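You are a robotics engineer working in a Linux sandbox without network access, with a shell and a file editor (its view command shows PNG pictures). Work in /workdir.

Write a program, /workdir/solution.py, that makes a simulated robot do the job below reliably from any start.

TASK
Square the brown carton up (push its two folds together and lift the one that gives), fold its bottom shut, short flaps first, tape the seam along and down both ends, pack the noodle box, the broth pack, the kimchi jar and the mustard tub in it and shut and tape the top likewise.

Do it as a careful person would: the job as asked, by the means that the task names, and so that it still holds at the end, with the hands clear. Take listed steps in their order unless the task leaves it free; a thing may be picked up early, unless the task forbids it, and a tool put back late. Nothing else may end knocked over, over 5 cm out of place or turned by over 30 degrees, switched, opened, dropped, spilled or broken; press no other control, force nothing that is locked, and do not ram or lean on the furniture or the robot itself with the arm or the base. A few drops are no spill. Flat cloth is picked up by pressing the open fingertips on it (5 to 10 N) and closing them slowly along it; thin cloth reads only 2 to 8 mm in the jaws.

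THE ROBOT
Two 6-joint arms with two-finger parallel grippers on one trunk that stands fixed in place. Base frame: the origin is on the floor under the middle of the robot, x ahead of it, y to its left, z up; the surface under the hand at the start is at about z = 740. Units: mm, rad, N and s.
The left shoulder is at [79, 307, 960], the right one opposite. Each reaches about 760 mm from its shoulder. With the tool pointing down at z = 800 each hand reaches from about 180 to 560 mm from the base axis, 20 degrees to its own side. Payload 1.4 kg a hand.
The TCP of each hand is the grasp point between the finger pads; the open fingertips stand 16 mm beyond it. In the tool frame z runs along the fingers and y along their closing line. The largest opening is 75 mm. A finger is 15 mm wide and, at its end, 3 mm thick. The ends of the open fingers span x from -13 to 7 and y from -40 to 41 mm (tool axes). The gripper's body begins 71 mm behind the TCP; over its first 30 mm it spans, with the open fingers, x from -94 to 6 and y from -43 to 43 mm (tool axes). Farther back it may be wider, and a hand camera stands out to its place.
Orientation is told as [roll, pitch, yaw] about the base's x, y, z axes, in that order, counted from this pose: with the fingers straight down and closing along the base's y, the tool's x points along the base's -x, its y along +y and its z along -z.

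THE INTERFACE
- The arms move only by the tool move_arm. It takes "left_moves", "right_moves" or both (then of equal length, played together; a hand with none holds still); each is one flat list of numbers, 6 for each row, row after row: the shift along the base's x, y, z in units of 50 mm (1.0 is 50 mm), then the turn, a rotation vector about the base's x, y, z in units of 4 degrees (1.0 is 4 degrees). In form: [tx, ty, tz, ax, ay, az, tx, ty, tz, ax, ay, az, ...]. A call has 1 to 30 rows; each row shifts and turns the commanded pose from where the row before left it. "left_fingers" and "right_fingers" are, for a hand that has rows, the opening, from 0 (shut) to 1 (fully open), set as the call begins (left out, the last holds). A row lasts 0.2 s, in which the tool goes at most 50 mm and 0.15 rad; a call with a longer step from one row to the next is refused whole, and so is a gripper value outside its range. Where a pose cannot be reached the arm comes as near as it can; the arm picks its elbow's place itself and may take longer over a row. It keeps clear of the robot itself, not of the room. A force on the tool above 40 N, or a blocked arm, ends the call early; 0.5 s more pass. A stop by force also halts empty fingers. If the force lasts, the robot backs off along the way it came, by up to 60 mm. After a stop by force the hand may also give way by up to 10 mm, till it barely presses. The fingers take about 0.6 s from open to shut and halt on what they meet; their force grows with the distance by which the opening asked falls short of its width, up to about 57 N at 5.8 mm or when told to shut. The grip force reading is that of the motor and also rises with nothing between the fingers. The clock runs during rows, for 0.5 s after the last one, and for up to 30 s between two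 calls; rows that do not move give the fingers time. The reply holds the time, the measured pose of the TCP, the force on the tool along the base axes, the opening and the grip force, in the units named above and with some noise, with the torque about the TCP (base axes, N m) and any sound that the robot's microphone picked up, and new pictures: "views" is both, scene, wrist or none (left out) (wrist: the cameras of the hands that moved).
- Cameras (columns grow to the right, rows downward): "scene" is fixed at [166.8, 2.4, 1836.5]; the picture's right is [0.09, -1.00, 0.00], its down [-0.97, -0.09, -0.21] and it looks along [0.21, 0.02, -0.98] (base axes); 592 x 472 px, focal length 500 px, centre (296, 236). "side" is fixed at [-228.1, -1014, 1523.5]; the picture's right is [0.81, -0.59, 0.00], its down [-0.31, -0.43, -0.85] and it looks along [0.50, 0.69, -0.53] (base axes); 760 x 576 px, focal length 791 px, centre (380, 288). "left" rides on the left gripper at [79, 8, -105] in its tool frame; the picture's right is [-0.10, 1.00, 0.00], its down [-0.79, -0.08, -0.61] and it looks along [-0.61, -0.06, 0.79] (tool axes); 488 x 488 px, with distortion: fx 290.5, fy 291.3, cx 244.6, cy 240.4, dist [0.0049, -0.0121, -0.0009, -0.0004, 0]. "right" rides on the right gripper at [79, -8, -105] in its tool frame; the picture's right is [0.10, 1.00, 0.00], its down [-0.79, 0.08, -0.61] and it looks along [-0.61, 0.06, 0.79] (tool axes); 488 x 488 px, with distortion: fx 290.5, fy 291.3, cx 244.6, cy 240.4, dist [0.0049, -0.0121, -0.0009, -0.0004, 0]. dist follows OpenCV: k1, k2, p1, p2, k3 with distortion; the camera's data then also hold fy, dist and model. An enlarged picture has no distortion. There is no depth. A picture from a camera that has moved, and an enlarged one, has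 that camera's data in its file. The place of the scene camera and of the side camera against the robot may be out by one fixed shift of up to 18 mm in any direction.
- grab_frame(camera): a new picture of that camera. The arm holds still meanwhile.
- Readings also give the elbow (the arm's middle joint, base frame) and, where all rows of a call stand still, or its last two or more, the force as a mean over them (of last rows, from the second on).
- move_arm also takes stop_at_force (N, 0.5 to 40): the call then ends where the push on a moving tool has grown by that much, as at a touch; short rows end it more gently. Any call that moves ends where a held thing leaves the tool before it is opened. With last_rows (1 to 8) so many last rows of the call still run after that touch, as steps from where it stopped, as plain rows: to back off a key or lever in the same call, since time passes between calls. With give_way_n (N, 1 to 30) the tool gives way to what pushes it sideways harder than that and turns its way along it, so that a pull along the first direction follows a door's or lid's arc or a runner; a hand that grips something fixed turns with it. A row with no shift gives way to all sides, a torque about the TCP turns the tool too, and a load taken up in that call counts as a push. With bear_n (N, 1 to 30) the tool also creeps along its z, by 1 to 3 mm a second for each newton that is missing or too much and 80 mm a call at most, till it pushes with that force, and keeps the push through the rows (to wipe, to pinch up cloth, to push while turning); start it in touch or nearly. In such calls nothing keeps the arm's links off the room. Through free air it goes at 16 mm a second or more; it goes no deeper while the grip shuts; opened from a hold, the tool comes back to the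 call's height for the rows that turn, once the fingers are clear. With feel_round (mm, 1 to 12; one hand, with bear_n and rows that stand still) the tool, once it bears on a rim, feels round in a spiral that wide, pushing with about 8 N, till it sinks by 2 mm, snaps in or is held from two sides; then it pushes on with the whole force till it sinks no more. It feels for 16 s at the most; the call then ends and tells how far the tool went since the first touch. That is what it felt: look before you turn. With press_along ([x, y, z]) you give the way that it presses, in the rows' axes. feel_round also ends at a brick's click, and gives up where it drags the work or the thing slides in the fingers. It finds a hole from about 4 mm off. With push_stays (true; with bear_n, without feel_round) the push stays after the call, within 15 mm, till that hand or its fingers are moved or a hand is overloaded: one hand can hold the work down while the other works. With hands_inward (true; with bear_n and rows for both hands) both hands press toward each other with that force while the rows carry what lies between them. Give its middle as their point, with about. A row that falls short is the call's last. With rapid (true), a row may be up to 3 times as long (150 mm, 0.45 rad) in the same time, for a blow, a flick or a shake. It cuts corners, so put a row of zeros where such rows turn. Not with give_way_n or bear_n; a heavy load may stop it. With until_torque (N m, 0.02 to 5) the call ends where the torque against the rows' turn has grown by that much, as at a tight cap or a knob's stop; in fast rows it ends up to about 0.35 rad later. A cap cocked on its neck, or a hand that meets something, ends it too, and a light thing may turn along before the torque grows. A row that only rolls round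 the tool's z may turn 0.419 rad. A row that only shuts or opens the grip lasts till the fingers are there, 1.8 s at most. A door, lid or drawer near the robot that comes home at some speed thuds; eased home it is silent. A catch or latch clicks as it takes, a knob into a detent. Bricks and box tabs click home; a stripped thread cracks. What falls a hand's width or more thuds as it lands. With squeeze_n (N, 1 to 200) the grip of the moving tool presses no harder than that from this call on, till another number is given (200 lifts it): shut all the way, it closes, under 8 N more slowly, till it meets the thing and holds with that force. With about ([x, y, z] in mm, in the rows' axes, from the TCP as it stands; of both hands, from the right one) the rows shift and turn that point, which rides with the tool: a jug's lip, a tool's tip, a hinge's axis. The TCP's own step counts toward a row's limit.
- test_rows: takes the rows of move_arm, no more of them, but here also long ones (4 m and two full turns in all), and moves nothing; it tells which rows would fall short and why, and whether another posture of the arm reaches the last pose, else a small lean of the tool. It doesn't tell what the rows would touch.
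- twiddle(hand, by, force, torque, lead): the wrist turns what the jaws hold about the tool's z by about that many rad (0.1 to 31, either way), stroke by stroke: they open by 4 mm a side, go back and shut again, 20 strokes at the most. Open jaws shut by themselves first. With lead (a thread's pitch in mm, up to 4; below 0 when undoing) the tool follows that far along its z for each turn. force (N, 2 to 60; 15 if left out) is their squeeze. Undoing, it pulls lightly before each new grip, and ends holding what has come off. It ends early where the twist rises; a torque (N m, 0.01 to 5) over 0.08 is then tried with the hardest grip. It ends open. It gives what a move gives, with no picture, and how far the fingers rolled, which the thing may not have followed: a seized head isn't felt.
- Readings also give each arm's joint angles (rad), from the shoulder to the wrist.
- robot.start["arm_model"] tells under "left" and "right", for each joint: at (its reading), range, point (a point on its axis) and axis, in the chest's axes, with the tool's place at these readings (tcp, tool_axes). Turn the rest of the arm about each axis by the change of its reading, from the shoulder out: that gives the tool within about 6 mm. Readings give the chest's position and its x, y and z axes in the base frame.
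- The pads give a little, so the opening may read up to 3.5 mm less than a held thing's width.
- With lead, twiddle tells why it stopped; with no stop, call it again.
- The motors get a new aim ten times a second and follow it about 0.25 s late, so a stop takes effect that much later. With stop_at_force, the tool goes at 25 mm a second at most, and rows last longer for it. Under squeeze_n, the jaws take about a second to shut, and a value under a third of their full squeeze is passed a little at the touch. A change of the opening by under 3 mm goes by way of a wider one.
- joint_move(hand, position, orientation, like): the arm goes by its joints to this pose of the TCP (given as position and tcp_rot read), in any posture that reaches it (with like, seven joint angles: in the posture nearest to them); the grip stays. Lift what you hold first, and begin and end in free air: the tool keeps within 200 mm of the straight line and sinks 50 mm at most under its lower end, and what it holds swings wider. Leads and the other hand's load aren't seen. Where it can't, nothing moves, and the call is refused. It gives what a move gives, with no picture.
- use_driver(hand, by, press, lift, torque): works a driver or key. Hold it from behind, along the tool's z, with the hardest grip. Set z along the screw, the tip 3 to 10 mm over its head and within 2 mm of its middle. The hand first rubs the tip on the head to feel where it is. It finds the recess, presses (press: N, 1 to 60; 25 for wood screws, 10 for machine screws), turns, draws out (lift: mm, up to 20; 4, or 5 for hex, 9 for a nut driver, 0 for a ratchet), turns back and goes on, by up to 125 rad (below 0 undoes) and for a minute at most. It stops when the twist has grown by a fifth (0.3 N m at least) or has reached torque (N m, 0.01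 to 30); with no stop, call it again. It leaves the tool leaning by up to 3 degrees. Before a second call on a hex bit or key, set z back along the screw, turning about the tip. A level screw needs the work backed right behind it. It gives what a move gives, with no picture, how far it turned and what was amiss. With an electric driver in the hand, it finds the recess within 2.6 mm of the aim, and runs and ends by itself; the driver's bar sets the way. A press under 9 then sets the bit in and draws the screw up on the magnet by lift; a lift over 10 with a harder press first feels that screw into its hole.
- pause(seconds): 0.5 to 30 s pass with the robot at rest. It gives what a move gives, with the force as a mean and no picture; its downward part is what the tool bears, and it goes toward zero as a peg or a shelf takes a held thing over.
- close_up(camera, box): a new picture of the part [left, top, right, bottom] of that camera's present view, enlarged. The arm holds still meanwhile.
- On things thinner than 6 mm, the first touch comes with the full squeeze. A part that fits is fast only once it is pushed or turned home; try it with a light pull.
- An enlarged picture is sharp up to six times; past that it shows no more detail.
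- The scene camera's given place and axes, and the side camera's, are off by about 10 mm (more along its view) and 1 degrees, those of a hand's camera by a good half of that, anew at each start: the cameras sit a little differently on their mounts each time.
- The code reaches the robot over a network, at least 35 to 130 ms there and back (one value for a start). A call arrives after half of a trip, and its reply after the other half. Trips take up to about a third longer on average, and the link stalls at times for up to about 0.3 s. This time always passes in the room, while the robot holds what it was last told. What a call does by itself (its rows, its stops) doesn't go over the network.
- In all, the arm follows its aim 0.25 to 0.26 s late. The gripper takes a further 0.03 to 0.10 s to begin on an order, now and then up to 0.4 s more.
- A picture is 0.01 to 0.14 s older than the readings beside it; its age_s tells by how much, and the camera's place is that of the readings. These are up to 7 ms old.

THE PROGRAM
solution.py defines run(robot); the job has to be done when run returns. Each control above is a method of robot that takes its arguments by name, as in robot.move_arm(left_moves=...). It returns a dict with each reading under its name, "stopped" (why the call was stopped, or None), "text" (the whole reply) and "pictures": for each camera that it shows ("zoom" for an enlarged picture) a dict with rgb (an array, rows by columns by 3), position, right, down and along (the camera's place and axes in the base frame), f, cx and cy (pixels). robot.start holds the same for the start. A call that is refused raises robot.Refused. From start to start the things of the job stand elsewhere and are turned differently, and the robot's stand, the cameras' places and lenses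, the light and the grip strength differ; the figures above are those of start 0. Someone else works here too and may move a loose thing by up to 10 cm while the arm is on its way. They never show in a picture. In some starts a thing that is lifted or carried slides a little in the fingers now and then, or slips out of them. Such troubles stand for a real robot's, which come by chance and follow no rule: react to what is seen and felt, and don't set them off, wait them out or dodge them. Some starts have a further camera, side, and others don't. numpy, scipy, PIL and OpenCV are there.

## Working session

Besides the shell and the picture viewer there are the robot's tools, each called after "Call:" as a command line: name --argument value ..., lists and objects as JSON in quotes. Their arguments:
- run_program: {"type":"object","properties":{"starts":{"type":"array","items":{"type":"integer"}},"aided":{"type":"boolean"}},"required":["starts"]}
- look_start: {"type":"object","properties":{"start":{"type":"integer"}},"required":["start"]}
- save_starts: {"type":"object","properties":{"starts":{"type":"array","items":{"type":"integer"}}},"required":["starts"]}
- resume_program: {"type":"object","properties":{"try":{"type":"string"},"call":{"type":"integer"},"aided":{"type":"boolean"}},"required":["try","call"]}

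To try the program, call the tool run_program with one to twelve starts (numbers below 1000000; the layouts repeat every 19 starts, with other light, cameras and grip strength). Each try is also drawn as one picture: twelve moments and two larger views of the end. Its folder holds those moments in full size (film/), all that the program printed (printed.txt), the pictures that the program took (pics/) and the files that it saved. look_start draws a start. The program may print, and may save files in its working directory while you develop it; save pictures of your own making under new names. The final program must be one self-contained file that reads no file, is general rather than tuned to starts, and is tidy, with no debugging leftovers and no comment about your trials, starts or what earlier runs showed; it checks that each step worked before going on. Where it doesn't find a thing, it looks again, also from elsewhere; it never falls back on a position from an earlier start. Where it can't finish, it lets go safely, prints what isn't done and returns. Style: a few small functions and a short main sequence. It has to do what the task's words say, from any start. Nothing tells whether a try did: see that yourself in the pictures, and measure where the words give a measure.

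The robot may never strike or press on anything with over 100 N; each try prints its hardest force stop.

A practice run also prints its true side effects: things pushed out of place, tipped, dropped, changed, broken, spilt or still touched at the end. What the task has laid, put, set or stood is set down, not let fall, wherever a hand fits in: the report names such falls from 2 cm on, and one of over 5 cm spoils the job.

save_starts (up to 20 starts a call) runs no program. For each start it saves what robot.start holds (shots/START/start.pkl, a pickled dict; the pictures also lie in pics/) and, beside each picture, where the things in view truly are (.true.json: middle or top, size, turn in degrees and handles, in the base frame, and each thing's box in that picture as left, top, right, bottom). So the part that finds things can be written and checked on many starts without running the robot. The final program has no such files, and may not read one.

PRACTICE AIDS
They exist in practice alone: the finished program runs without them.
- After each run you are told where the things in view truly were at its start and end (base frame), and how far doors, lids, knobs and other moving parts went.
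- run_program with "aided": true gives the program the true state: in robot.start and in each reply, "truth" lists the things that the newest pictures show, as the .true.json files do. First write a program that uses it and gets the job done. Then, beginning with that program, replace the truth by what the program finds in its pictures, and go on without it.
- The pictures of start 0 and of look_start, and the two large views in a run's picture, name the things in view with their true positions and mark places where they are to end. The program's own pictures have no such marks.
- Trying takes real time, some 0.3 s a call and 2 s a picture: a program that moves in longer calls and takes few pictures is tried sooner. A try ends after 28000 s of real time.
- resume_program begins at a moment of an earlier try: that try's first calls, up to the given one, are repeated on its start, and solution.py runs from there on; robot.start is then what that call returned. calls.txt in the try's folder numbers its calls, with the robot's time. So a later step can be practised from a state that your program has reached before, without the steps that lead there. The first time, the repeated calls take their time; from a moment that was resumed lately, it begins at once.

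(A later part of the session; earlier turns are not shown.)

```bash
cd /workdir && cat src/motion.py src/main.py src/dev.py
```

```text
class Hand:
    """One arm. Its joints are springs, so it is aimed past where it is to be by what its loads bend it.

    An aim is a pair of the TCP's position and axes; p and R are the last one given.
    """

    def __init__(self, rig, side):
        self.rig, self.side, self.sign = rig, side, 1 if side == 'left' else -1
        self.weight, self.centre, self.mount, self.table = 0.0, TCP, ZERO, TABLE
        self.holds = self.source = None
        self.rest = chain(side, vec(self.sign * 1.1, -0.25, 1.65, 1.35, 0, 0))[1]
        self.sync()

    def read(self, name):
        return np.array(self.rig.last[self.side + '_' + name], float)

    @property
    def axes(self):
        return Rotation.from_euler('xyz', self.read('tcp_rot')).as_matrix() @ DOWN

    @property
    def width(self):
        return float(self.read('grip_width'))

    @property
    def parked(self):
        return norm(self.p - self.rest[0]) < 30

    def where(self, point=TIP):
        return self.read('position') + self.axes @ point

    def outward(self, P):
        return unit((P - SHOULDER[self.side]) * (1, 1, 0))

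    def reaches(self, P, R, point=TIP, margin=0):
        return slack(self.side, P - R @ point, R) > 0.06 + margin / 150

    def leaned(self, P, R, point=TIP):
        """Axes R, leaned outward as far as it takes to reach P with them."""
        choices = (turn(np.cross(self.outward(P), Z), lean) @ R for lean in range(0, 60, 3))
        return next((Q for Q in choices if self.reaches(P, Q, point)), R)

    def pose(self, P, R, push=ZERO, point=TIP):
        """The aim that brings a point of the tool to P, with axes R, while it pushes there with this force."""
        bend = np.zeros(6)
        for _ in range(2):
            q = posture(self.side, P, R, point, bend)
            hinges, (p, Q) = chain(self.side, q)
            forces = [(P, push), (p + Q @ self.centre, self.weight * Z)]
            bend = vec(*[sum(axis @ np.cross(at - place, f) for at, f in forces) for axis, place in hinges]) / STIFFNESS
        return chain(self.side, q + bend)[1]

    def line(self, A, B, R, point=TIP):
        """The aims on the straight way from A to B."""
        return [self.pose(P, self.leaned(P, R, point), point=point) for P in np.linspace(A, B, 2 + int(norm(B - A) / 40))]

    def swing(self, goal, start=None):
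        """The aims on the way to a goal when each joint turns evenly."""
        a, b = joints(self.side, *(start or (self.p, self.R))), joints(self.side, *goal)
        steps = 1 + int(abs(b - a).max() / 0.25)
        return [chain(self.side, a + (b - a) * k / steps)[1] for k in range(1, steps)] + [goal]

    def rise(self, height, point=TIP):
        """The aims straight up to a height."""
        here = self.where(point)
        return self.line(here, vec(*here[:2], height), self.axes, point)[1:] if here[2] < height - 5 else [(self.p, self.R)]

    def route(self, P, R, height, point=TIP):
        """The aims up to a height, across and down to P."""
        up, down = self.rise(height, point), self.line(vec(*P[:2], max(height, P[2])), P, R, point)
        return up + self.swing(down[0], up[-1]) + down[1:]

    def sync(self):
        """Work the aim out from the readings; right only where the tool touches nothing."""
        self.p, self.R = self.pose(self.where(TCP), self.axes, point=TCP)

    def relax(self):
        """Stop pushing."""
        self.go(self.pose(self.where(), self.axes), speed=100)

    def go(self, *aims, jaws=None, **options):
        return self.rig.play({self: list(aims)}, {self: jaws}, **options)

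    def shift(self, d, **options):
        return self.go((self.p + d, self.R), **options)

    def leave(self, d, **options):
        """Go by d into free air."""
        self.shift(d, **options)
        self.sync()

    def settle(self, P, R, point=TIP):
        """Bring a point of the free tool closely to P."""
        self.go(self.pose(P, R, point=point), speed=80)
        self.sync()
        self.go(self.pose(P, R, point=point), speed=60)

    def touch(self, d, force):
        """Feel along d; True where the tool seemed to meet something."""
        return not self.shift(d, speed=15, stop_at_force=force)

    def lower(self, drop, force, **options):
        """Creep down till the tool presses with a force, which it must within a drop; gives where its tip then is."""
        heights = [self.where()[2]]
        while len(heights) < 2 or heights[-2] - heights[-1] > force:
            check(heights[0] - heights[-1] < drop, 'the %s hand met nothing under it' % self.side)
            self.grip(None, 9, bear_n=force, press_along=DOWNWARD, **options)
            heights.append(self.where()[2])
        self.sync()
        return self.where()

    def bear(self, P, R, push, point=TIP, tries=6):
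        """From P on, go the way of a push until something takes it; gives where the point then is."""
        way = unit(push)
        for _ in range(tries):
            p, Q = self.pose(P, R, push, point)
            self.go((p, Q), speed=50)
            free, F = self.pose(P, R, point=point)
            gone, give = (self.where(point) - P) @ way, (p + Q @ point - free - F @ point) @ way
            if gone < 0.35 * give:
                return self.where(point)
            P = P + gone * way
        raise Failed('the %s hand did not meet the carton' % self.side)

    def grip(self, jaws, rows=4, **options):
        self.go(*[(self.p, self.R)] * rows, jaws=jaws, **options)


class Rig:
    """Both arms, and what the robot has heard."""

    def __init__(self, robot):
        self.robot, self.last, self.heard = robot, robot.start, []
        self.hands = self.left, self.right = Hand(self, 'left'), Hand(self, 'right')

    def play(self, paths, jaws=None, speed=220.0, spin=38.0, patience=8, **options):
        """Take the hands through their aims together (mm/s, degrees/s). False where a touch ended it."""
        tracks, call = self.tracks(paths, speed, spin), dict(options)
        for hand, track in tracks.items():
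            call[hand.side + '_moves'] = [float(v) for (p0, R0), (p1, R1) in zip(track, track[1:31])
                                          for v in np.r_[(p1 - p0) / 50, rotvec(R1 @ R0.T) / (4 * RAD)]]
            if jaws and jaws.get(hand) is not None:
                call[hand.side + '_fingers'] = min(jaws[hand] / OPENING, 1.0)
        self.last = self.robot.move_arm(**call)
        self.heard += ' '.join(line for line in self.last['text'].split('\n') if 'heard' in line).replace(',', ' ').split()
        if self.last['stopped']:
            self.sync(*tracks)
            check('stop_at_force' in options, self.last['stopped'])
            return False
        short = {m[1]: (int(m[2]), float(m[3])) for m in re.finditer(r'(\w+) hand out of reach.*?row (\d+).*?short by ([\d.]+) mm', self.last['text'])}
        row = min([30, len(track) - 1] + [row for row, _ in short.values()])
        for hand, track in tracks.items():
            (p0, R0), (p1, R1) = track[row - 1:row + 1]
            back = min(short.get(hand.side, (0, 0))[1] / max(norm(p1 - p0), 1), 1)
            hand.p, hand.R = p1 + back * (p0 - p1), cv2.Rodrigues(back * rotvec(R0 @ R1.T))[0] @ R1
        ended = row == len(track) - 1
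        check(all(miss < (6 if ended else 60) and patience for _, miss in short.values()), 'a pose was out of reach')
        rest = {hand: track[row + 1:] for hand, track in tracks.items()}
        return ended or self.play(rest, jaws, speed * 1.01, spin * 1.01, patience - bool(short), **options)

    @staticmethod
    def tracks(paths, speed, spin):
        """The aims of each hand, row by row."""
        tracks = {hand: [(hand.p, hand.R)] for hand in paths}
        for k in range(max(map(len, paths.values()))):
            legs = {hand: (tracks[hand][-1], nearest(hand.side, *path[min(k, len(path) - 1)])) for hand, path in paths.items()}
            seconds = max(max(norm(p1 - p0) / speed, norm(rotvec(R1 @ R0.T)) / (spin * RAD)) for (p0, R0), (p1, R1) in legs.values())
            shares = np.linspace(0, 1, 1 + max(1, int(np.ceil(seconds / 0.2))))[1:]
            for hand, ((p0, R0), (p1, R1)) in legs.items():
                w = rotvec(R1 @ R0.T)
                tracks[hand] += [nearest(hand.side, p0 + (p1 - p0) * t, cv2.Rodrigues(w * t)[0] @ R0) for t in shares]
        return tracks

    def both(self, aim_of, *steps, **options):
        """Take both hands through the aims that a function gives for each hand and step."""
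        self.play({hand: [aim_of(hand, *step) for step in steps] for hand in self.hands}, **options)

    def gather(self, aim_of, step, left, right):
        """Swing both hands to such an aim, with their jaws open this wide."""
        self.play({hand: hand.swing(aim_of(hand, *step)) for hand in self.hands}, {self.left: left, self.right: right})

    def squeeze(self, aim_of, first, steps, force, speed):
        """Press the fingertips toward each other at a first step, and keep up that force through the others."""
        self.both(aim_of, (*first, 24, 0))
        self.both(aim_of, (*first, 0, 0), (*first, 0, force), speed=40)
        self.both(aim_of, *[(*step, 0, force) for step in [first] * 8 + steps], speed=speed, bear_n=force, hands_inward=True)
        self.both(aim_of, (*steps[-1], 0, 0), (*steps[-1], 30, 0), speed=50)
        self.sync()

    def park(self, *hands):
        """Swing hands, or else both, to their sides, out of the scene camera's view of the table."""
        away = {hand: hand.swing(hand.rest) for hand in hands or self.hands if not hand.parked}
        if away:
            self.play(away)
            self.sync(*away)

    def sync(self, *hands):
        for hand in hands or self.hands:
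            hand.sync()

    def pause(self, seconds):
        self.last = self.robot.pause(seconds=seconds)

    def listen(self):
        """The sounds heard since the last listening."""
        heard, self.heard = self.heard, []
        return heard

    def picture(self, camera):
        return self.robot.grab_frame(camera=camera)['pictures'][camera]


# ---------------------------------------------------------------- the job

TRIES = 5


def back_off(scene):
    """After a mishap: set down what is still held, and take the hands up and away."""
    scene.rig.pause(1)
    for hand in scene.rig.hands:
        if hand.holds and hand.width > 15:
            put_back(hand) if hand.holds in GROCERIES else scene.gun.put_down()
        elif hand.holds in scene.things:
            scene.things[hand.holds] = None
        hand.holds, hand.weight = None, 0
        if not hand.parked:
            hand.relax()
            hand.grip(max(hand.width + 12, 30))
            hand.leave(-45 * hand.axes[:, 2], speed=100)
            hand.go(*hand.rise(TABLE + scene.shape.size[2] + 60))
    scene.rig.park()


def attempt(scene, step, *args):
    """Do a step; after a mishap, back off and give False."""
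    try:
        step(scene, *args)
        return True
    except (Failed, scene.rig.robot.Refused) as mishap:
        print('Mishap:', mishap)
        back_off(scene)
        return False


def persist(scene, step, *args):
    """Do a step that checks itself; if it fails, look again and repeat it."""
    for _ in range(TRIES):
        if attempt(scene, step, *args):
            return
        if scene.station:
            scene.find_carton()
    raise Failed('it failed %d times' % TRIES)


def change(scene, after, step, *args):
    """Do a step till the carton is seen in the state that it should leave it in."""
    before = scene.state
    for _ in range(TRIES):
        scene.find_carton(*((after, before) if attempt(scene, step, *args) else (before, after)))
        if scene.state is after:
            return
    raise Failed('the carton stayed as it was')


def survey(scene):
    """Place the scene camera, and find the carton, the groceries, the table's limits and the tape gun."""
    scene.place_camera()
    scene.look()
    flat = scene.view.find(FLAT, scene.carton, 300)
    check(flat, 'the flat carton is not in sight')
    scene.carton = Frame(*flat.origin[:2], flat.azimuth)
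    scene.find_limits()
    scene.find_decoys()
    scene.mark_bare(FLAT, scene.carton)
    scene.find_groceries()
    scene.gun = Gun(scene)
    choose_station(scene)


JOB = [('find the things', persist, survey),
       ('square the carton up', change, lying(UPTURNED), square_up),
       ('stand it bottom up', change, standing(UPTURNED + FLAP), stand_up, UPTURNED),
       ('fold the short bottom flaps', persist, fold_short_flaps, UPTURNED),
       ('fold the long bottom flaps', persist, fold_long_flaps, UPTURNED),
       ('tape the bottom', persist, tape, UPTURNED, 6),
       ('turn the carton over', turn_over),
       *[('pack the ' + name, persist, pack, name) for name in PACKING],
       ('fold the short top flaps', persist, fold_short_flaps, UPRIGHT),
       ('fold the long top flaps', persist, fold_long_flaps, UPRIGHT),
       ('tape the top', persist, tape, UPRIGHT, 9),
       ('put the tape gun back', persist, put_gun_back)]


def run(robot):
    scene = Scene(Rig(robot))
    for k, (_, driver, *step) in enumerate(JOB):
        try:
            driver(scene, *step)
        except (Failed, robot.Refused) as mishap:
            print('Stopped, as %s. Not done: %s.' % (mishap, ', '.join(words for words, *_ in JOB[k:])))
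            attempt(scene, back_off)
            return


# ---- development helpers
import json, pickle, traceback, functools
np.set_printoptions(precision=1, suppress=True, linewidth=200)
_LOG = open('log.txt', 'a')
_RIG = []
def log(*a):
    print(*a, file=_LOG, flush=True)
def show(v):
    if isinstance(v, Frame): return 'F(%.0f,%.0f,%.0f|%.0f)' % (*v.origin, v.azimuth)
    if isinstance(v, np.ndarray): return str(np.round(v)).replace('. ', ' ').replace('.]', ']') if v.ndim == 1 else 'R'
    if isinstance(v, (tuple, list)): return '(' + ','.join(map(show, v[:4])) + ')'
    if isinstance(v, float): return '%.2f' % v
    if isinstance(v, (str, int, bool, np.bool_)) or v is None: return str(v)
    return v.side[0] if isinstance(v, Hand) else ''
def now(): return '%3.0f#%d' % (_RIG[0].last['t'], _RIG[0].robot.n) if _RIG else ''
def traced(owner, name, extra=None):
    f = owner[name] if isinstance(owner, dict) else getattr(owner, name)
    def g(*a, **k):
        head = name + ' ' + ' '.join(filter(None, map(show, a)))
        try: r = f(*a, **k)
        except Exception as e:
            log(now(), head, 'FAILED', type(e).__name__, str(e)[:150]); raise
        log(now(), head, '->', show(r), extra(*a) if extra else '')
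        return r
    if isinstance(owner, dict): owner[name] = g
    else: setattr(owner, name, g)
TRUTH = {}
class Counting:
    def __init__(self, robot, n=0):
        self.robot, self.n, self.start, self.Refused = robot, n, robot.start, robot.Refused
        self.note(robot.start)
    def note(self, r):
        self.seen = {t['name'].replace('brown carton ', ''): t for t in r.get('truth', [])}
        TRUTH.update(self.seen)
    def __getattr__(self, name):
        def call(**k):
            self.n += 1
            r = self.latest = getattr(self.robot, name)(**k); self.note(r)
            return r
        return call
_MOVES = open('moves.txt', 'a')
_BOX = [None]; _STRIP = []
def boxtruth():
    T = _RIG[0].robot.seen
    for a, b in (('front wall', 'back wall'), ('left wall', 'right wall')):
        if a in T and b in T:
            c = (vec(*T[a]['centre']) + T[b]['centre']) / 2; d = vec(*T[b]['centre']) - T[a]['centre']
            v = np.r_[c, (azimuth_of(d) + (90 if a[0] == 'f' else 0)) % 180]
            break
    else:
        t = T.get('inside top') or T.get('brown carton')
        if not t: return ''
        v = np.r_[t['centre'], t['yaw'] % 180]
    s = 'BOX' + show(v) + ' ' + ' '.join(x for x in angles().split('TRUE')[0].split() if not x.endswith('=90'))
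    if s == _BOX[0]: return ''
    _BOX[0] = s
    return s
def true_roller():
    T = _RIG[0].robot.seen; g = T.get('red tape gun'); hand = _RIG[0].right
    if not g or 'front wall' not in T or 'back wall' not in T or not g.get('handles'): return ''
    c = (vec(*T['front wall']['centre']) + T['back wall']['centre']) / 2; d = vec(*T['back wall']['centre']) - T['front wall']['centre']
    box = Frame(*c[:2], azimuth_of(d) + 90, c[2] + 56).facing(_STRIP[0].seam.azimuth)
    H = vec(*g['handles'][0]); G = hand.axes @ Gun.WORK[1].T
    G = Rotation.from_rotvec(np.cross(unit(G @ vec(93.7, 17.6, 0)), unit(vec(*g['centre']) - H))).as_matrix() @ G
    return ' T' + show(box.local(H + G @ vec(234, -35, 0)))
_play = Rig.play
def _traced_play(rig, paths, *a, **k):
    try: return _play(rig, paths, *a, **k)
    finally:
        r = rig.last
        worst = {h: min(slack(h.side, *p) for p in path) for h, path in paths.items()}
        s = ' | '.join('%s tip%s F%s w%.0f%s' % (h.side[0], show(h.where()), show(h.read('force')), h.width, ' SLACK%.2f' % worst[h] if worst[h] < 0.01 else '') for h in paths)
        if _STRIP and rig.right.holds == 'tape gun' and rig.right in paths: s += ' ROLLER' + show(_STRIP[0].where()) + true_roller()
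        print(now(), traceback.extract_stack()[-3].name, s, str(r['stopped'] or '').replace('the force on the tool changed by as much as was asked', 'TOUCH')[:45 if 'asked' in str(r['stopped']) else 130], *[l for l in r['text'].split('\n') if 'heard' in l or 'reach' in l], boxtruth(), file=_MOVES, flush=True)
Rig.play = _traced_play
def angles():
    T = _RIG[0].robot.seen; s = []
    for n in ('right wall', 'left wall'):
        if n in T: s.append('%s=%.0f' % (n[0] + 'W', T[n]['now']))
    for e in ('bottom', 'top'):
        s += ['%s=%.0f' % (n[0] + e[0].upper(), T[k]['now']) for n in ('left', 'right', 'front', 'back') for k in ['%s %s flap' % (n, e)] if k in T and abs(T[k]['now']) > 3]
    if 'front wall' in T and 'back wall' in T: s.append('TRUE' + show((vec(*T['front wall']['centre']) + T['back wall']['centre']) / 2))
    return ' '.join(s)
_N = [0]
def keep(tag, view, shapes=()):
    im = cv2.resize(view.rgb[..., ::-1], None, fx=1.5, fy=1.5)
    for shape, f in shapes:
        if f:
            for u in view.project(view.outline([f.world(p) for p in shape.parts])[0]): cv2.circle(im, (int((u[0] + .5) * 1.5), int((u[1] + .5) * 1.5)), 1, (255, 0, 255), -1)
    _N[0] += 1
    cv2.imwrite('s%02d_%s.jpg' % (_N[0], tag), im)
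_view = View.__init__
_PICS = []
def _view_init(self, picture, shift=ZERO):
    _view(self, picture, shift)
    self.rgb = picture['rgb'] if picture.get('dist') is None else cv2.undistort(picture['rgb'], self.lens, np.array(picture['dist'], float))
    self.number = _RIG[0].robot.n
View.__init__ = _view_init
_find = View.find
def _view_find(self, shape, *a, **k):
    f = _find(self, shape, *a, **k)
    if self.rgb.shape[0] == self.rgb.shape[1]:
        name = ([n for n, s in GROCERIES.items() if s is shape] + ['red tape gun'])[0]; t = TRUTH.get(name)
        log(now(), '  wrist', name[:8], show(f), 'true', t and (t.get('handles', [t['centre']])[0], t['yaw'], t['tilt']))
        keep(name[:3], self, [(shape, f)])
    return f
View.find = _view_find
_FITS = []
_match = Scene.match_carton
def _match_carton(scene, state):
    r = _match(scene, state); _FITS.append(r[0]); return r
Scene.match_carton = _match_carton
def _after_carton(scene, *states):
    keep('box', scene.view, [(scene.shape, scene.carton)] + [(GROCERIES[n], f) for n, f in scene.things.items()])
    s = 'h%.0f misfit %s %s' % (scene.shape.size[2], ' '.join('%.1f' % f for f in _FITS), angles()); _FITS.clear()
    return s
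import os, glob, time
class _P(pickle.Pickler):
    def persistent_id(self, o):
        if isinstance(o, type) and globals().get(o.__name__) is o and o.__module__ == __name__: return o.__name__
        if o is FLAT: return 'FLAT'
class _U(pickle.Unpickler):
    def persistent_load(self, name): return globals()[name]
def _key(r): return np.r_[r['t'], r['left_position'], r['right_position']]
def save(scene, k):
    rig = scene.rig; view, robot, last = scene.view, rig.robot, rig.last
    robot.pause(seconds=0.5); last = rig.last = robot.latest
    scene.view = rig.robot = rig.last = None
    name = '/workdir/states/%s_%d' % (os.path.basename(os.getcwd()), robot.n)
    with open(name + '.pkl', 'wb') as f: _P(f).dump((scene, k, robot.n, TRUTH))
    np.save(name + '.npy', _key(last))
    scene.view, rig.robot, rig.last = view, robot, last
    log(now(), '======== SAVED step', k)
def load(robot):
    names = sorted(glob.glob('/workdir/states/*.npy'), reverse=True)
    name = min(names, key=lambda n: round(norm((np.load(n) - _key(robot.start)) * (3, 1, 1, 1, 1, 1, 1))))
    scene, k, n, truth = _U(open(name[:-3] + 'pkl', 'rb')).load()
    TRUTH.update(truth)
    scene.rig.robot, scene.rig.last = Counting(robot, n), robot.start
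    _RIG[:] = [scene.rig]
    log('resumed', name, k, norm(np.load(name) - _key(robot.start)))
    scene.look()
    if scene.gun and scene.gun.grip: scene.gun.grip = Gun.WORK
    return scene, k
def stepper(upto=99, after={}):
    def run(robot):
        t0 = time.time()
        try:
            scene, k = load(robot) if robot.start['t'] > 1 else (Scene(Rig(robot)), 0)
            for k in range(k, min(upto, len(JOB))):
                _, driver, *step = JOB[k]
                driver(scene, *[globals().get(getattr(s, '__name__', ''), s) for s in step])
                if k in after: after[k](scene)
                save(scene, k + 1)
            log('DONE')
        except Exception:
            log(''.join(traceback.format_exc().splitlines(True)[-9:])[-600:])
            try: snap('fail')
            except Exception: pass
        log('real time %.0f' % (time.time() - t0))
    return run
def snap(tag, camera='scene'):
    keep(tag, View(_RIG[0].picture(camera)))
_rig = Rig.__init__
def _rig_init(self, robot):
    _RIG[:] = [self]; _rig(self, Counting(robot))
Rig.__init__ = _rig_init
traced(Scene, 'find_carton', _after_carton)
traced(Scene, 'place_camera', lambda s: show(s.shift))
traced(Scene, 'find_limits', lambda s: show(s.leaflet) + show(s.edge))
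traced(Hand, 'bear')
for _n in ('line_up', 'down_last_end', 'gauge'): traced(Strip, _n, lambda s, *a: show(s.seam) + ' roller' + show(s.roller - Gun.WORK[1].T @ (Gun.ROLLER - Gun.WORK[0])) + ' at' + show(s.where()))
for _n in ('seize', 'lay', 'take', 'put_down'): traced(Gun, _n, lambda s, *a: show(s.place) + ' w%.1f' % s.hand.width)
traced(globals(), 'survey', lambda s: show(s.station) + ' '.join(n[:3] + show(f) + str(TRUTH.get(n, {}).get('centre', '')) for n, f in s.things.items()))
traced(globals(), 'pick_up', lambda s, h, *a: 'w%.1f mount%s' % (h.width, show(h.mount)))
traced(globals(), 'let_go', lambda h, *a: show(h.where()))
traced(globals(), 'find_packed'); traced(globals(), 'stow', lambda s, *a: show(s.error)); traced(globals(), 'take_again'); traced(Strip, 'rips'); traced(Scene, 'is_shut')
for _n in ('pry', 'plan_move', 'drag', 'square_up', 'stand_up', 'fold_short_flaps', 'fold_long_flaps', 'swivel', 'lay_down', 'pack', 'hold_both_flaps', 'tape', 'back_off'): traced(globals(), _n)
_roll = Strip.aim
def _strip_aim(s, place, tilt, push=ZERO):
    _STRIP[:] = [s]; return _roll(s, place, tilt, push)
Strip.aim = _strip_aim
def photograph_ends(scene):
    box = scene.carton
    for hand in scene.rig.hands:
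        end = box.at(hand.sign * 113, 0, scene.shape.size[2] - 30); out = hand.sign * box.along
        P = end + 150 * out + 60 * Z; R = hand.leaned(P, aim(slant(-out, 25), -out if False else out))
        hand.go(*hand.route(P, R, TABLE + 300), jaws=OPENING)
        snap('end' + hand.side[0], hand.side)
        hand.go(*hand.rise(TABLE + 300))
    scene.rig.park()
def guarded(f):
    def run(robot):
        try: f(robot)
        except Exception: log(traceback.format_exc()[-700:])
    return run
_offset = fingertip_offset
def fingertip_offset(view, poses):
    d = _offset(view, poses); tips = np.vstack([finger(-1, 0), finger(1, 0)])
    fits = [view.fit([tips], p + d, R, vec(15, 15, 0.01, 0.01, 0.01, 3), 12, 'grey', 'not grey') for p, R in poses]
    log('tips', *[show(f[0] - p) + '%.2f' % f[2] for f, (p, R) in zip(fits, poses)])
    keep('tips', view, [(Shape([p + d + tips @ R.T], 1, '', 1), Frame(0, 0, 0, 0)) for p, R in poses])
    return d
```

```bash
cd /workdir && cat src/goods.py src/scene.py
```

```text
# ---------------------------------------------------------------- handling the groceries

def filled(*parts):
    """The corners of convex parts and points between them."""
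    return np.unique(np.vstack([(part + (part[:, None] - part) * k / 3).reshape(-1, 3) for part in parts for k in (0, 1)]), axis=0)


HAND_BODY = filled(block(102, 86, 23, vec(-47, 0, -85)), block(34, 50, 34, vec(80, 0, -139)), block(70, 70, 100, vec(-44, 0, -230)))
OPEN_FINGERS = np.vstack([filled(finger(side, OPENING)[1::2]) for side in (-1, 1)] + [block(101, 124, 10, vec(-45, 0, -62))])
OPEN_HAND = np.vstack([HAND_BODY, OPEN_FINGERS])
GRIP_DEPTH, SQUEEZE, CARRY_HEIGHT, RIM = 19, 45, 875, TABLE + UPRIGHT + FLAP

# Where each thing goes: toward the robot from the carton's middle, the height of what it stands on, how far it may be
# off along and across the carton, the azimuth of the hand's camera, and the earlier thing that shows how the hand errs.
# Last, the fingertips' way in, along the carton and above the table: the hand is nearly as long as the carton, so each
# of its ends enters by a sidestep. The tall stacks stand in the middle, where the short flaps pass them.
Berth = namedtuple('Berth', 'across floor play camera like way')
PACKING = {'noodle box': Berth(-20, 8, (25, 9), -90, None, [(0, 155), (-16, 135), (-16, 105), (14, 98), (14, 58), (0, 55)]),
           'broth pack': Berth(40, 4, (9, 8), 180, 'noodle box', [(0, 180), (0, 97), (0, 70)]),
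           'kimchi jar': Berth(-20, 42, (5, 12), -90, 'noodle box', [(0, 180), (-16, 145), (-16, 110), (0, 104)]),
           'mustard tub': Berth(40, 68, (8, 12), 180, 'broth pack', [(0, 160), (0, 115)])}


def footprint(name, place):
    length, width, _ = GROCERIES[name].size
    if GROCERIES[name].period == 1:
        return place.world(np.vstack([drum(length * k / 2, 0)[::2] for k in range(3)]))
    return place.world(np.array([(a, b, 0) for a in np.linspace(-0.5, 0.5, 11) * length for b in np.linspace(-0.5, 0.5, 4) * width]))


def obstacles(scene, but):
    """The carton, the robot's platform and the groceries other than one."""
    zones = [PLATFORM, Zone(scene.carton, *scene.shape.size)]
    for name, place in scene.things.items():
        if name != but and place:
            length, width, height = GROCERIES[name].size
            round_one = GROCERIES[name].period == 1
            zones.append(Zone(place, 0, 0, height, width / 2) if round_one else Zone(place, length, width, height))
    return zones


def grasps(name, leans=(0,), rolls=(0,)):
    """Ways to grip a thing from above, each as its awkwardness, the fingertips' place and the tool's axes in its frame."""
    length, _, height = GROCERIES[name].size
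    step = 20 if GROCERIES[name].period == 1 else 180 if length > OPENING else 90
    return [(lean / 10 + abs(roll) / 2, (height - GRIP_DEPTH - lean / 5) * Z,
             turn(Z, azimuth) @ turn(Y, -lean) @ turn(X, roll) @ DOWN)
            for lean, roll, azimuth in product(leans, rolls, range(0, 360, step))]


def effort(scene, hand, zones, place, grasp, margin=0):
    """How awkward a grasp is at a place, by its lean and by what the hand comes near; infinite where it cannot be made."""
    awkward, P, R = grasp[0], place.world(grasp[1]), place.axes @ grasp[2]
    if not hand.reaches(P, R, margin=margin):
        return np.inf
    points = P + (OPEN_HAND - TIP) @ R.T
    gap = min(points[:, 2].min() - TABLE, *[zone.gap(points) - margin for zone in zones])
    behind = (scene.leaflet.local(points) @ vec(1, 0, -0.45)).max()
    return np.inf if gap < 3 else awkward + max(15 - gap, 0) / 2 + np.clip(behind + margin + 15, 0, 50) / 5


def packing_grasp(scene, name, place, margin=0):
    """The best upright grasp of the right hand that suits the thing's place in the carton, or None."""
    zones, choices = obstacles(scene, name), grasps(name)[1::2] if name == 'broth pack' else grasps(name)
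    costs = [effort(scene, scene.rig.right, zones, place, grasp, margin) for grasp in choices]
    return choices[np.argmin(costs)] if min(costs) < 6 else None


def plan_move(scene, name, drawback):
    """A grasp of the left hand, and the best free place to which it can bring a thing with it."""
    hand, start, zones = scene.rig.left, scene.things[name], obstacles(scene, name)
    picks = [(effort(scene, hand, zones, start, grasp), grasp) for grasp in grasps(name, range(0, 51, 10), (0, -10, 10))]
    picks = sorted((pick for pick in picks if pick[0] < np.inf), key=lambda pick: pick[0])[:12]
    check(picks, 'the %s cannot be gripped where it stands' % name)
    best = (np.inf, None, None)
    spots = sorted(product(range(200, 640, 12), range(-60, 420, 12)), key=lambda spot: start.distance(Frame(*spot)))
    for spot, by in product(spots, sorted(range(-90, 91, 15), key=abs)):
        place = Frame(*spot, start.azimuth + by)
        way = start.distance(place) / 60 + abs(by) / 60 + max(norm(place.origin[:2] - SHOULDER['left'][:2]) - 440, 0) / 20
        if way + picks[0][0] >= best[0]:
            continue
        points = footprint(name, place)
        room = min(scene.room_at(points), min(zone.gap(points) for zone in zones) - 6)
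        way += drawback(place) + max(24 - room, 0) / 2 if room > 9 else np.inf
        for cost, grasp in picks:
            if way + cost < best[0]:
                cost += way + effort(scene, hand, zones, place, grasp) - grasp[0]
                best = min(best, (cost, grasp, place), key=lambda plan: plan[0])
    check(best[1], 'there is no room for the %s' % name)
    return best[1:]


def locate(scene, name):
    """Where a thing stands; if the scene camera has not seen it, the left hand goes looking."""
    if scene.things[name] is None:
        places = [Frame(x, scene.carton.origin[1] + y) for y in (260, 430) for x in (380, 560, 260)]
        scene.things[name] = scene.search(scene.rig.left, GROCERIES[name], places)
        check(scene.things[name], 'the %s is not in sight' % name)
    return scene.things[name]


def pick_up(scene, hand, name, grasp, height):
    """Close in on a thing by the hand's camera, till two looks agree, and grip it."""
    shape, place = GROCERIES[name], scene.things[name]

    def behind(distance):
        R = place.axes @ grasp[2]
        P = place.world(grasp[1]) - distance * R[:, 2]
        return P, hand.leaned(P, R)

    hand.go(*hand.route(*behind(70), height), jaws=OPENING)
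    for radius, share, distances in ((130, 1, (70, 32)), (45, 1, [32]), (45, 0.7, [32]), (45, 0.5, [32])):
        seen = scene.close_view(hand).find(shape, place, radius, 20, 3)
        scene.things[name] = seen and Frame(*seen.origin[:2], seen.azimuth)
        check(seen and seen.distance(place) < 45 and abs(seen.azimuth - place.azimuth) < 20, 'the %s is not where it was' % name)
        hand.table, agreed = np.clip(seen.origin[2], TABLE - 1, TABLE + 10), seen.distance(place) < 6 and len(distances) == 1
        place = place.toward(Frame(*seen.origin[:2], seen.azimuth, hand.table), share)
        hand.go(*[hand.pose(*behind(distance)) for distance in distances], speed=90)
        if agreed:
            break
    check(hand.go(hand.pose(*behind(0)), stop_at_force=12) or hand.where()[2] < behind(8)[0][2], 'the fingers landed on the %s' % name)
    take_hold(hand, name, behind(0))


def take_hold(hand, name, source):
    hand.grip(0, rows=7, squeeze_n=SQUEEZE)
    check(abs(hand.width - GROCERIES[name].size[:2]).min() < 7, 'the fingers missed the %s' % name)
    hand.holds, hand.source = name, source


def let_go(hand, drop, highest=np.inf):
    """Lower what a hand holds till it stands, which it should within a drop, and open the jaws a little."""
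    check(hand.width > 25, 'the %s slipped out of the fingers' % hand.holds)
    check(hand.lower(drop, 4)[2] < highest, 'the %s would not go down to its place' % hand.holds)
    hand.grip(hand.width + 10, rows=3)
    hand.holds = None


def put_back(hand):
    """Set what a hand holds down where it was picked up."""
    P, R = hand.source
    hand.go(*hand.route(P + 12 * Z, R, max(hand.where()[2], RIM + 80)), speed=120)
    let_go(hand, 40)


def move_aside(scene, name, drawback):
    hand = scene.rig.left
    locate(scene, name)
    grasp, place = plan_move(scene, name, drawback)
    pick_up(scene, hand, name, grasp, CARRY_HEIGHT)
    P, R = place.world(grasp[1]) + (hand.table - TABLE + 12) * Z, place.axes @ grasp[2]
    hand.go(*hand.route(P, R, P[2] + 70), speed=150)
    let_go(hand, 40)
    scene.things[name] = place
    hand.leave(-45 * R[:, 2], speed=100)
    hand.go(*hand.rise(CARRY_HEIGHT))
    scene.find_carton()


def clear(scene, zones, keep=(), within=0):
    """Move the groceries that stand in or close to these zones, if possible to where they will not be in the way again."""
    def gap(name, place, zones):
        return min(zone.gap(footprint(name, place)) for zone in zones)

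    def drawback(place):
        return np.inf if gap(name, place, zones + [turning_zone(scene)]) < 10 else 4 * (gap(name, place, [handover_zone(scene)]) < 10)

    for name in sorted(scene.things, key=lambda name: -locate(scene, name).origin[1]):
        if name not in keep and gap(name, scene.things[name], zones) <= within:
            persist(scene, move_aside, name, drawback)


def turning_zone(scene):
    return Zone(scene.station, 0, 0, margin=165)


def handover_zone(scene, margin=0):
    return Zone(scene.station.moved(205, 50), 90, 170, margin=margin)


def bring_near(scene, name):
    """Have the left hand bring a thing to where the right one can grip it for packing."""
    def drawback(place):
        if place.origin[1] > 200 or not packing_grasp(scene, name, place):
            return np.inf
        return next((8 - margin for margin in (8, 4) if packing_grasp(scene, name, place, margin)), 10)

    for margin in (0, 30, 60):
        try:
            plan_move(scene, name, drawback)
            break
        except Failed:
            clear(scene, [handover_zone(scene, margin)], keep=[name])
    move_aside(scene, name, drawback)


def find_packed(scene, name):
    berth = PACKING[name]
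    return scene.find_inside(GROCERIES[name], scene.carton.moved(0, berth.across, berth.floor))


def in_carton(scene, name):
    """The tool's axes for packing a thing, and the point of the tool under that thing."""
    return aim(-Z, scene.carton.moved(by=PACKING[name].camera - 90).along), TIP + (GROCERIES[name].size[2] - GRIP_DEPTH) * Z


def fetch(scene, name):
    """Pick a thing up with the right hand and carry it over the carton."""
    turn_to(scene, UPRIGHT, 90, 9, leeway=4)
    for _ in range(2):
        if not packing_grasp(scene, name, locate(scene, name)):
            bring_near(scene, name)
    hand, grasp = scene.rig.right, packing_grasp(scene, name, scene.things[name])
    check(grasp, 'the right hand cannot grip the %s' % name)
    pick_up(scene, hand, name, grasp, RIM + 35)
    R, foot = in_carton(scene, name)
    hand.go(*hand.route(scene.carton.at(0, PACKING[name].across / 2, UPRIGHT + 45) - scene.errors[name], R, RIM + 25, foot), speed=150)


def take_again(scene, name, seen):
    """Grip a thing that stands in the carton, and lift it a little."""
    hand, (R, foot) = scene.rig.right, in_carton(scene, name)
    P = seen - scene.errors[name] + (hand.table - TABLE) * Z
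    hand.go(*hand.route(P + 30 * Z, R, RIM + 15, foot), jaws=GROCERIES[name].size[int(name == 'noodle box')] + 15)
    hand.go(hand.pose(P, R, point=foot), stop_at_force=12)
    take_hold(hand, name, (hand.where(), R))
    hand.shift(20 * Z, speed=60)


def stow(scene, name):
    """Lower a thing to its berth, let go, and look how far from the hand's readings it stands."""
    hand, berth, (R, foot) = scene.rig.right, PACKING[name], in_carton(scene, name)
    way = [scene.carton.at(along, berth.across, hand.table - TABLE + z) - scene.errors[name] for along, z in berth.way]
    way = [P for P in way[:-1] if P[2] < hand.where()[2] + 15] + way[-1:]
    hand.go(*[hand.pose(P, hand.leaned(P, R)) for P in way], speed=80)
    standing = hand.table + berth.floor + (foot - TIP)[2]
    let_go(hand, hand.where()[2] - standing + 25, standing + 24)
    scene.things.pop(name, None)
    left_at = hand.where(foot)
    hand.go(*hand.rise(RIM + 35), speed=120)
    scene.find_carton()
    seen = find_packed(scene, name)
    if seen is not None:
        change = (seen - left_at - scene.errors[name]) * (1, 1, 0)
        scene.errors[name] = scene.errors[name] + change - 0.5 * (change @ R[:, 0]) * R[:, 0]


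def pack(scene, name):
    """Put a thing into the carton, look where it came to stand, and set that right; one that fell in is set down anew."""
    berth = PACKING[name]
    scene.errors.setdefault(name, scene.errors.get(berth.like, ZERO))
    if name in scene.things and (scene.things[name] or find_packed(scene, name) is None):
        fetch(scene, name)
        stow(scene, name)
    for _ in range(3):
        seen = find_packed(scene, name)
        if seen is None or name not in scene.things and np.all(abs(scene.carton.local(seen)[:2] - (0, berth.across)) < berth.play):
            return
        take_again(scene, name, seen)
        stow(scene, name)


LONG, SHORT, WALL, FLAP, CARD = 220.0, 150.0, 112.0, 75.0, 3.5
OUTER_LONG, OUTER_SHORT = LONG + 2 * CARD, SHORT + 2 * CARD
UPRIGHT, UPTURNED = WALL + CARD, WALL + FLAP


def sheared(parts, way, angles):
    """One state of the carton: its shapes when it is out of square by these angles."""
    return [Shape([part + np.outer(part @ way, X) * np.tan(deg * RAD) for part in parts], 180, 'brown', 0.8, 'brown', 'not brown')
            for deg in angles]


def lying(height):
    """The carton on its side; height: from its far end to the hinges of the flaps at its near end."""
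    return sheared([block(OUTER_LONG, height + FLAP, OUTER_SHORT)], -Z, (-3, 1, 5, 10))


def standing(height):
    return sheared([block(OUTER_LONG, OUTER_SHORT, height)], Y, (-3, 0, 3, 6, 9, 13))


def folded(height, *angles):
    """The carton with its short flaps in and its far and near long flap bent in by these angles."""
    flaps = [np.array([(a, side * (OUTER_SHORT / 2 - r * sin(deg)), height + r * cos(deg))
                       for a in (-OUTER_LONG / 2, OUTER_LONG / 2) for r in (0, FLAP)]) for side, deg in zip((-1, 1), angles)]
    return sheared([block(OUTER_LONG, OUTER_SHORT, height), *flaps], Y, (-3, 2, 7))


def finger(side, width):
    """The end of a finger, in the tool's frame."""
    ends = ((5, 17, 2.5), (-7, 17, 2.5), (5, -10, 7.5), (-31, -10, 7.5), (5, -24, 12.5), (-44, -24, 12.5))
    return np.array([(x, side * (width / 2 + y), z) for x, z, thick in ends for y in (0, thick)])


FLAT, = sheared([block(365, 261, 9)], Z, [0])
GROCERIES = {'noodle box': Shape([block(150, 48, 34)], 180, 'pale', 0.6),
             'broth pack': Shape([block(56, 40, 64)], 180, 'blue', 0.5),
             'kimchi jar': Shape([drum(54, 60)], 1, 'red', 0.15),
             'mustard tub': Shape([drum(46, 40)], 1, 'yellow', 0.15)}
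GUN = Shape([block(129, 21, 26, vec(7.5, 0, 16)), drum(72, 1, vec(130, 26, 54))], 360, 'red', 0.7, 'red', 'not red')
DROOP = vec(9, -8, 0)  # how far the tips of level hands hang back from their readings
PLATFORM = Zone(Frame(10, 0), 300, 860, 120)
MAP = np.stack(np.broadcast_arrays(np.arange(0, 900, 5.0)[:, None], np.arange(-750, 650, 5.0), TABLE), -1)


def fingertip_offset(view, poses):
    """How far from these poses of the shut hands a picture shows their fingertips."""
    tips = np.vstack([finger(-1, 0), finger(1, 0)])
    rough, _ = view.slide(*view.outline([p + tips @ R.T for p, R in poses]), grid(48, 48, 3), 'grey', 2)
    fits = [view.fit([tips], p + rough, R, vec(15, 15, 0.01, 0.01, 0.01, 3), 12, 'grey', 'not grey') for p, R in poses]
    offsets = [seen - p for (seen, _, support), (p, _) in zip(fits, poses) if support > 0.4]
    check(offsets, 'the fingertips are not in sight')
    return np.mean(offsets, 0)


class Scene:
    """What the cameras have shown: the groceries still on the table, the carton, and where there is bare table."""

    def __init__(self, rig):
        self.rig, self.shift, self.view = rig, ZERO, None
        self.things, self.errors = dict.fromkeys(GROCERIES), {}
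        self.carton, self.state, self.shape = Frame(400, -200, 90), [FLAT], FLAT
        self.bare = np.zeros(MAP.shape[:2], bool)
        self.leaflet = self.edge = self.station = self.decoys = self.room = self.gun = None

    def look(self):
        """A new picture from the scene camera, with the arms out of the way."""
        self.rig.park()
        self.view = View(self.rig.picture('scene'), self.shift)
        if self.decoys is not None:
            self.view.ignore(self.decoys)

    def close_view(self, hand):
        """A picture from a hand's camera, which is placed by where it shows the open fingers."""
        hand.sync()
        view, p = View(self.rig.picture(hand.side)), hand.where(TCP)
        fingers = [finger(side, hand.width) - 8 * Z for side in (-1, 1)]
        seen, _, support = view.fit(fingers, p - hand.axes @ hand.mount, hand.axes, vec(12, 12, 12, 0.01, 0.01, 0.01), 14, 'dark', 'light')
        if support > 0.48:
            hand.mount = (p - seen) @ hand.axes
        view.origin = view.origin + hand.axes @ hand.mount
        return view

    def search(self, hand, shape, places):
        """Look for a thing from above each of these places with a hand's camera."""
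        for place in places:
            out = hand.outward(place.origin)
            P = SHOULDER[hand.side] + out * min((place.origin - SHOULDER[hand.side]) @ out - 40, 380)
            hand.go(*hand.route(P, aim(place.origin - P, -out), P[2]), jaws=OPENING)
            found = self.close_view(hand).find(shape, place, 200, 25, 3)
            if found:
                return Frame(*found.origin[:2], found.azimuth)
        return None

    def match_carton(self, state):
        """How badly the scene picture fits the carton in a state; and the shape and place that fit best."""
        def fitted(shape, guess):
            found, _ = self.view.match(shape, guess, 1, 0.01)
            return self.view.misfit(shape, found), shape, Frame(*found.origin[:2], found.azimuth)

        fits, azimuth = [fitted(state[0], self.carton)], self.carton.azimuth
        if fits[0][0] > 3:
            guesses = [guess.facing(azimuth) for guess, _ in self.view.guesses(state[0], self.carton.origin, 200)]
            guesses += [guess.moved(by=azimuth - guess.azimuth) for guess in guesses[:1]]
            fits += [fitted(state[0], guess) for guess in guesses if abs(guess.azimuth - azimuth) < 65]
        place = min(fits, key=lambda fit: fit[0])[2]
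        return min((fitted(shape, place) for shape in state), key=lambda fit: fit[0])

    def find_carton(self, likely=None, *others):
        """Look for the carton in its last state, or in a likely one unless another fits clearly better."""
        states = [likely or self.state, *others]
        for _ in range(2):
            self.look()
            fits = [self.match_carton(state) for state in states]
            best = int(np.argmin([fit[0] + 0.5 * (k > 0) for k, fit in enumerate(fits)]))
            if fits[best][0] < 8.5:
                self.state, (_, self.shape, self.carton) = states[best], fits[best]
                self.find_groceries()
                return self.carton
        raise Failed('the carton is not in any shape that it should have')

    def is_shut(self):
        """Whether the last picture shows the carton's top as one even face, without a dark gap."""
        light = self.view.sample('lightness', self.view.project(self.carton.moved(z=self.shape.size[2]).world(grid(90, 50, 10))[None]))
        return np.ptp(np.percentile(light, (3, 97))) < 0.8

    def find_inside(self, shape, place):
        """Where near a place a thing stands in the carton, by the far edges of its top; or None."""
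        def fitted(by):
            points, normals = self.view.outline([place.moved(by=by).world(shape.parts[0])])
            top = points[:, 2] > place.origin[2] + shape.size[2] - 1
            return self.view.slide(points[top], normals[top], grid(36, 24, 1.5) @ self.carton.axes.T, shape.colour, 1.2)

        offset, share = max(map(fitted, (0, -3, 3, -6, 6)), key=lambda fit: fit[1])
        return place.origin + offset if share > 0.3 else None

    def find_groceries(self):
        """Note where the scene picture shows groceries and bare table; a hidden or unmoved thing keeps its last place."""
        self.bare |= self.view.sample('table', self.view.project(MAP)) > 0.5
        for name, last in self.things.items():
            found = self.view.find(GROCERIES[name], last or Frame(430, 130), 150 if last else 330)
            if found and (name != 'noodle box' or self.leaflet.local(found.origin)[0] < 60):
                self.things[name] = last if last and last.distance(found) < 18 else Frame(*found.origin[:2], found.azimuth)
                self.mark_bare(GROCERIES[name], found)
        self.room = 5 * distance_transform_edt(self.bare)

    def mark_bare(self, shape, place):
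        self.bare |= np.all(abs(place.local(MAP))[..., :2] < shape.size[:2] / 2 + 6, -1)

    def room_at(self, points):
        """How far these points are from the table's edge and from things that are no part of the job."""
        cells = np.round((points - MAP[0, 0])[:, :2] / 5).astype(int)
        return self.room[tuple(np.clip(cells, 0, np.array(self.bare.shape) - 1).T)].min()

    def place_camera(self):
        """Correct the scene camera's height by the flat carton's size, and its place by where it shows the fingertips."""
        self.look()
        flat = self.view.find(FLAT, self.carton, 300, depth=40)
        check(flat, 'the flat carton is not in sight')
        self.shift = self.shift + (TABLE - flat.origin[2]) * Z

        def profile(hand, height):
            P = vec(max(flat.origin[0], 380), flat.origin[1] + 25 + 75 * hand.sign, height)
            out = hand.outward(P)
            return hand.pose(P, aim(slant(out, 68), hand.sign * np.cross(Z, out)))

        self.rig.gather(profile, [940], 0, 0)
        self.rig.both(profile, [860])
        view = View(self.rig.picture('scene'), self.shift)
        poses = [(hand.where(TCP), hand.axes) for hand in self.rig.hands]
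        self.rig.both(profile, [940])
        self.shift = self.shift - fingertip_offset(view, poses) - DROOP

    def find_decoys(self):
        """Note what else than the flat carton looks brown."""
        brown = np.maximum(self.view.masks['brown'], self.view.masks['tape'])
        corners = self.view.project(self.carton.world(block(*FLAT.size + (20, 20, 0))))
        cv2.fillConvexPoly(brown, cv2.convexHull(corners.astype(np.int32)), 0)
        self.decoys = cv2.dilate(cv2.morphologyEx(brown, cv2.MORPH_OPEN, np.ones((2, 2))), np.ones((5, 5))) > 0

    def find_limits(self):
        """Find the foot of the leaflet behind the flat carton, and the table's near edge."""
        x, y, _ = self.carton.origin
        pixels, xs, ys = self.view.project(MAP), MAP[:, 0, 0], MAP[0, :, 1]
        table = self.view.sample('table', pixels)
        ended = (uniform_filter1d(table + self.view.sample('brown', pixels), 3, axis=0) < 0.3) & (xs > x + 100)[:, None]
        right, left = (np.median(xs[ended.argmax(0)][abs(ys - y - side) < 60]) - 5 for side in (-100, 50))
        self.leaflet = Frame((left + right) / 2, y - 25, np.clip(azimuth_of((150, right - left)), -9, 9))
        beside = (table > 0.5) & (abs(ys - y) < 400)
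        self.edge = self.leaflet.moved(np.percentile(self.leaflet.local(MAP[beside])[:, 0], 0.5))
```

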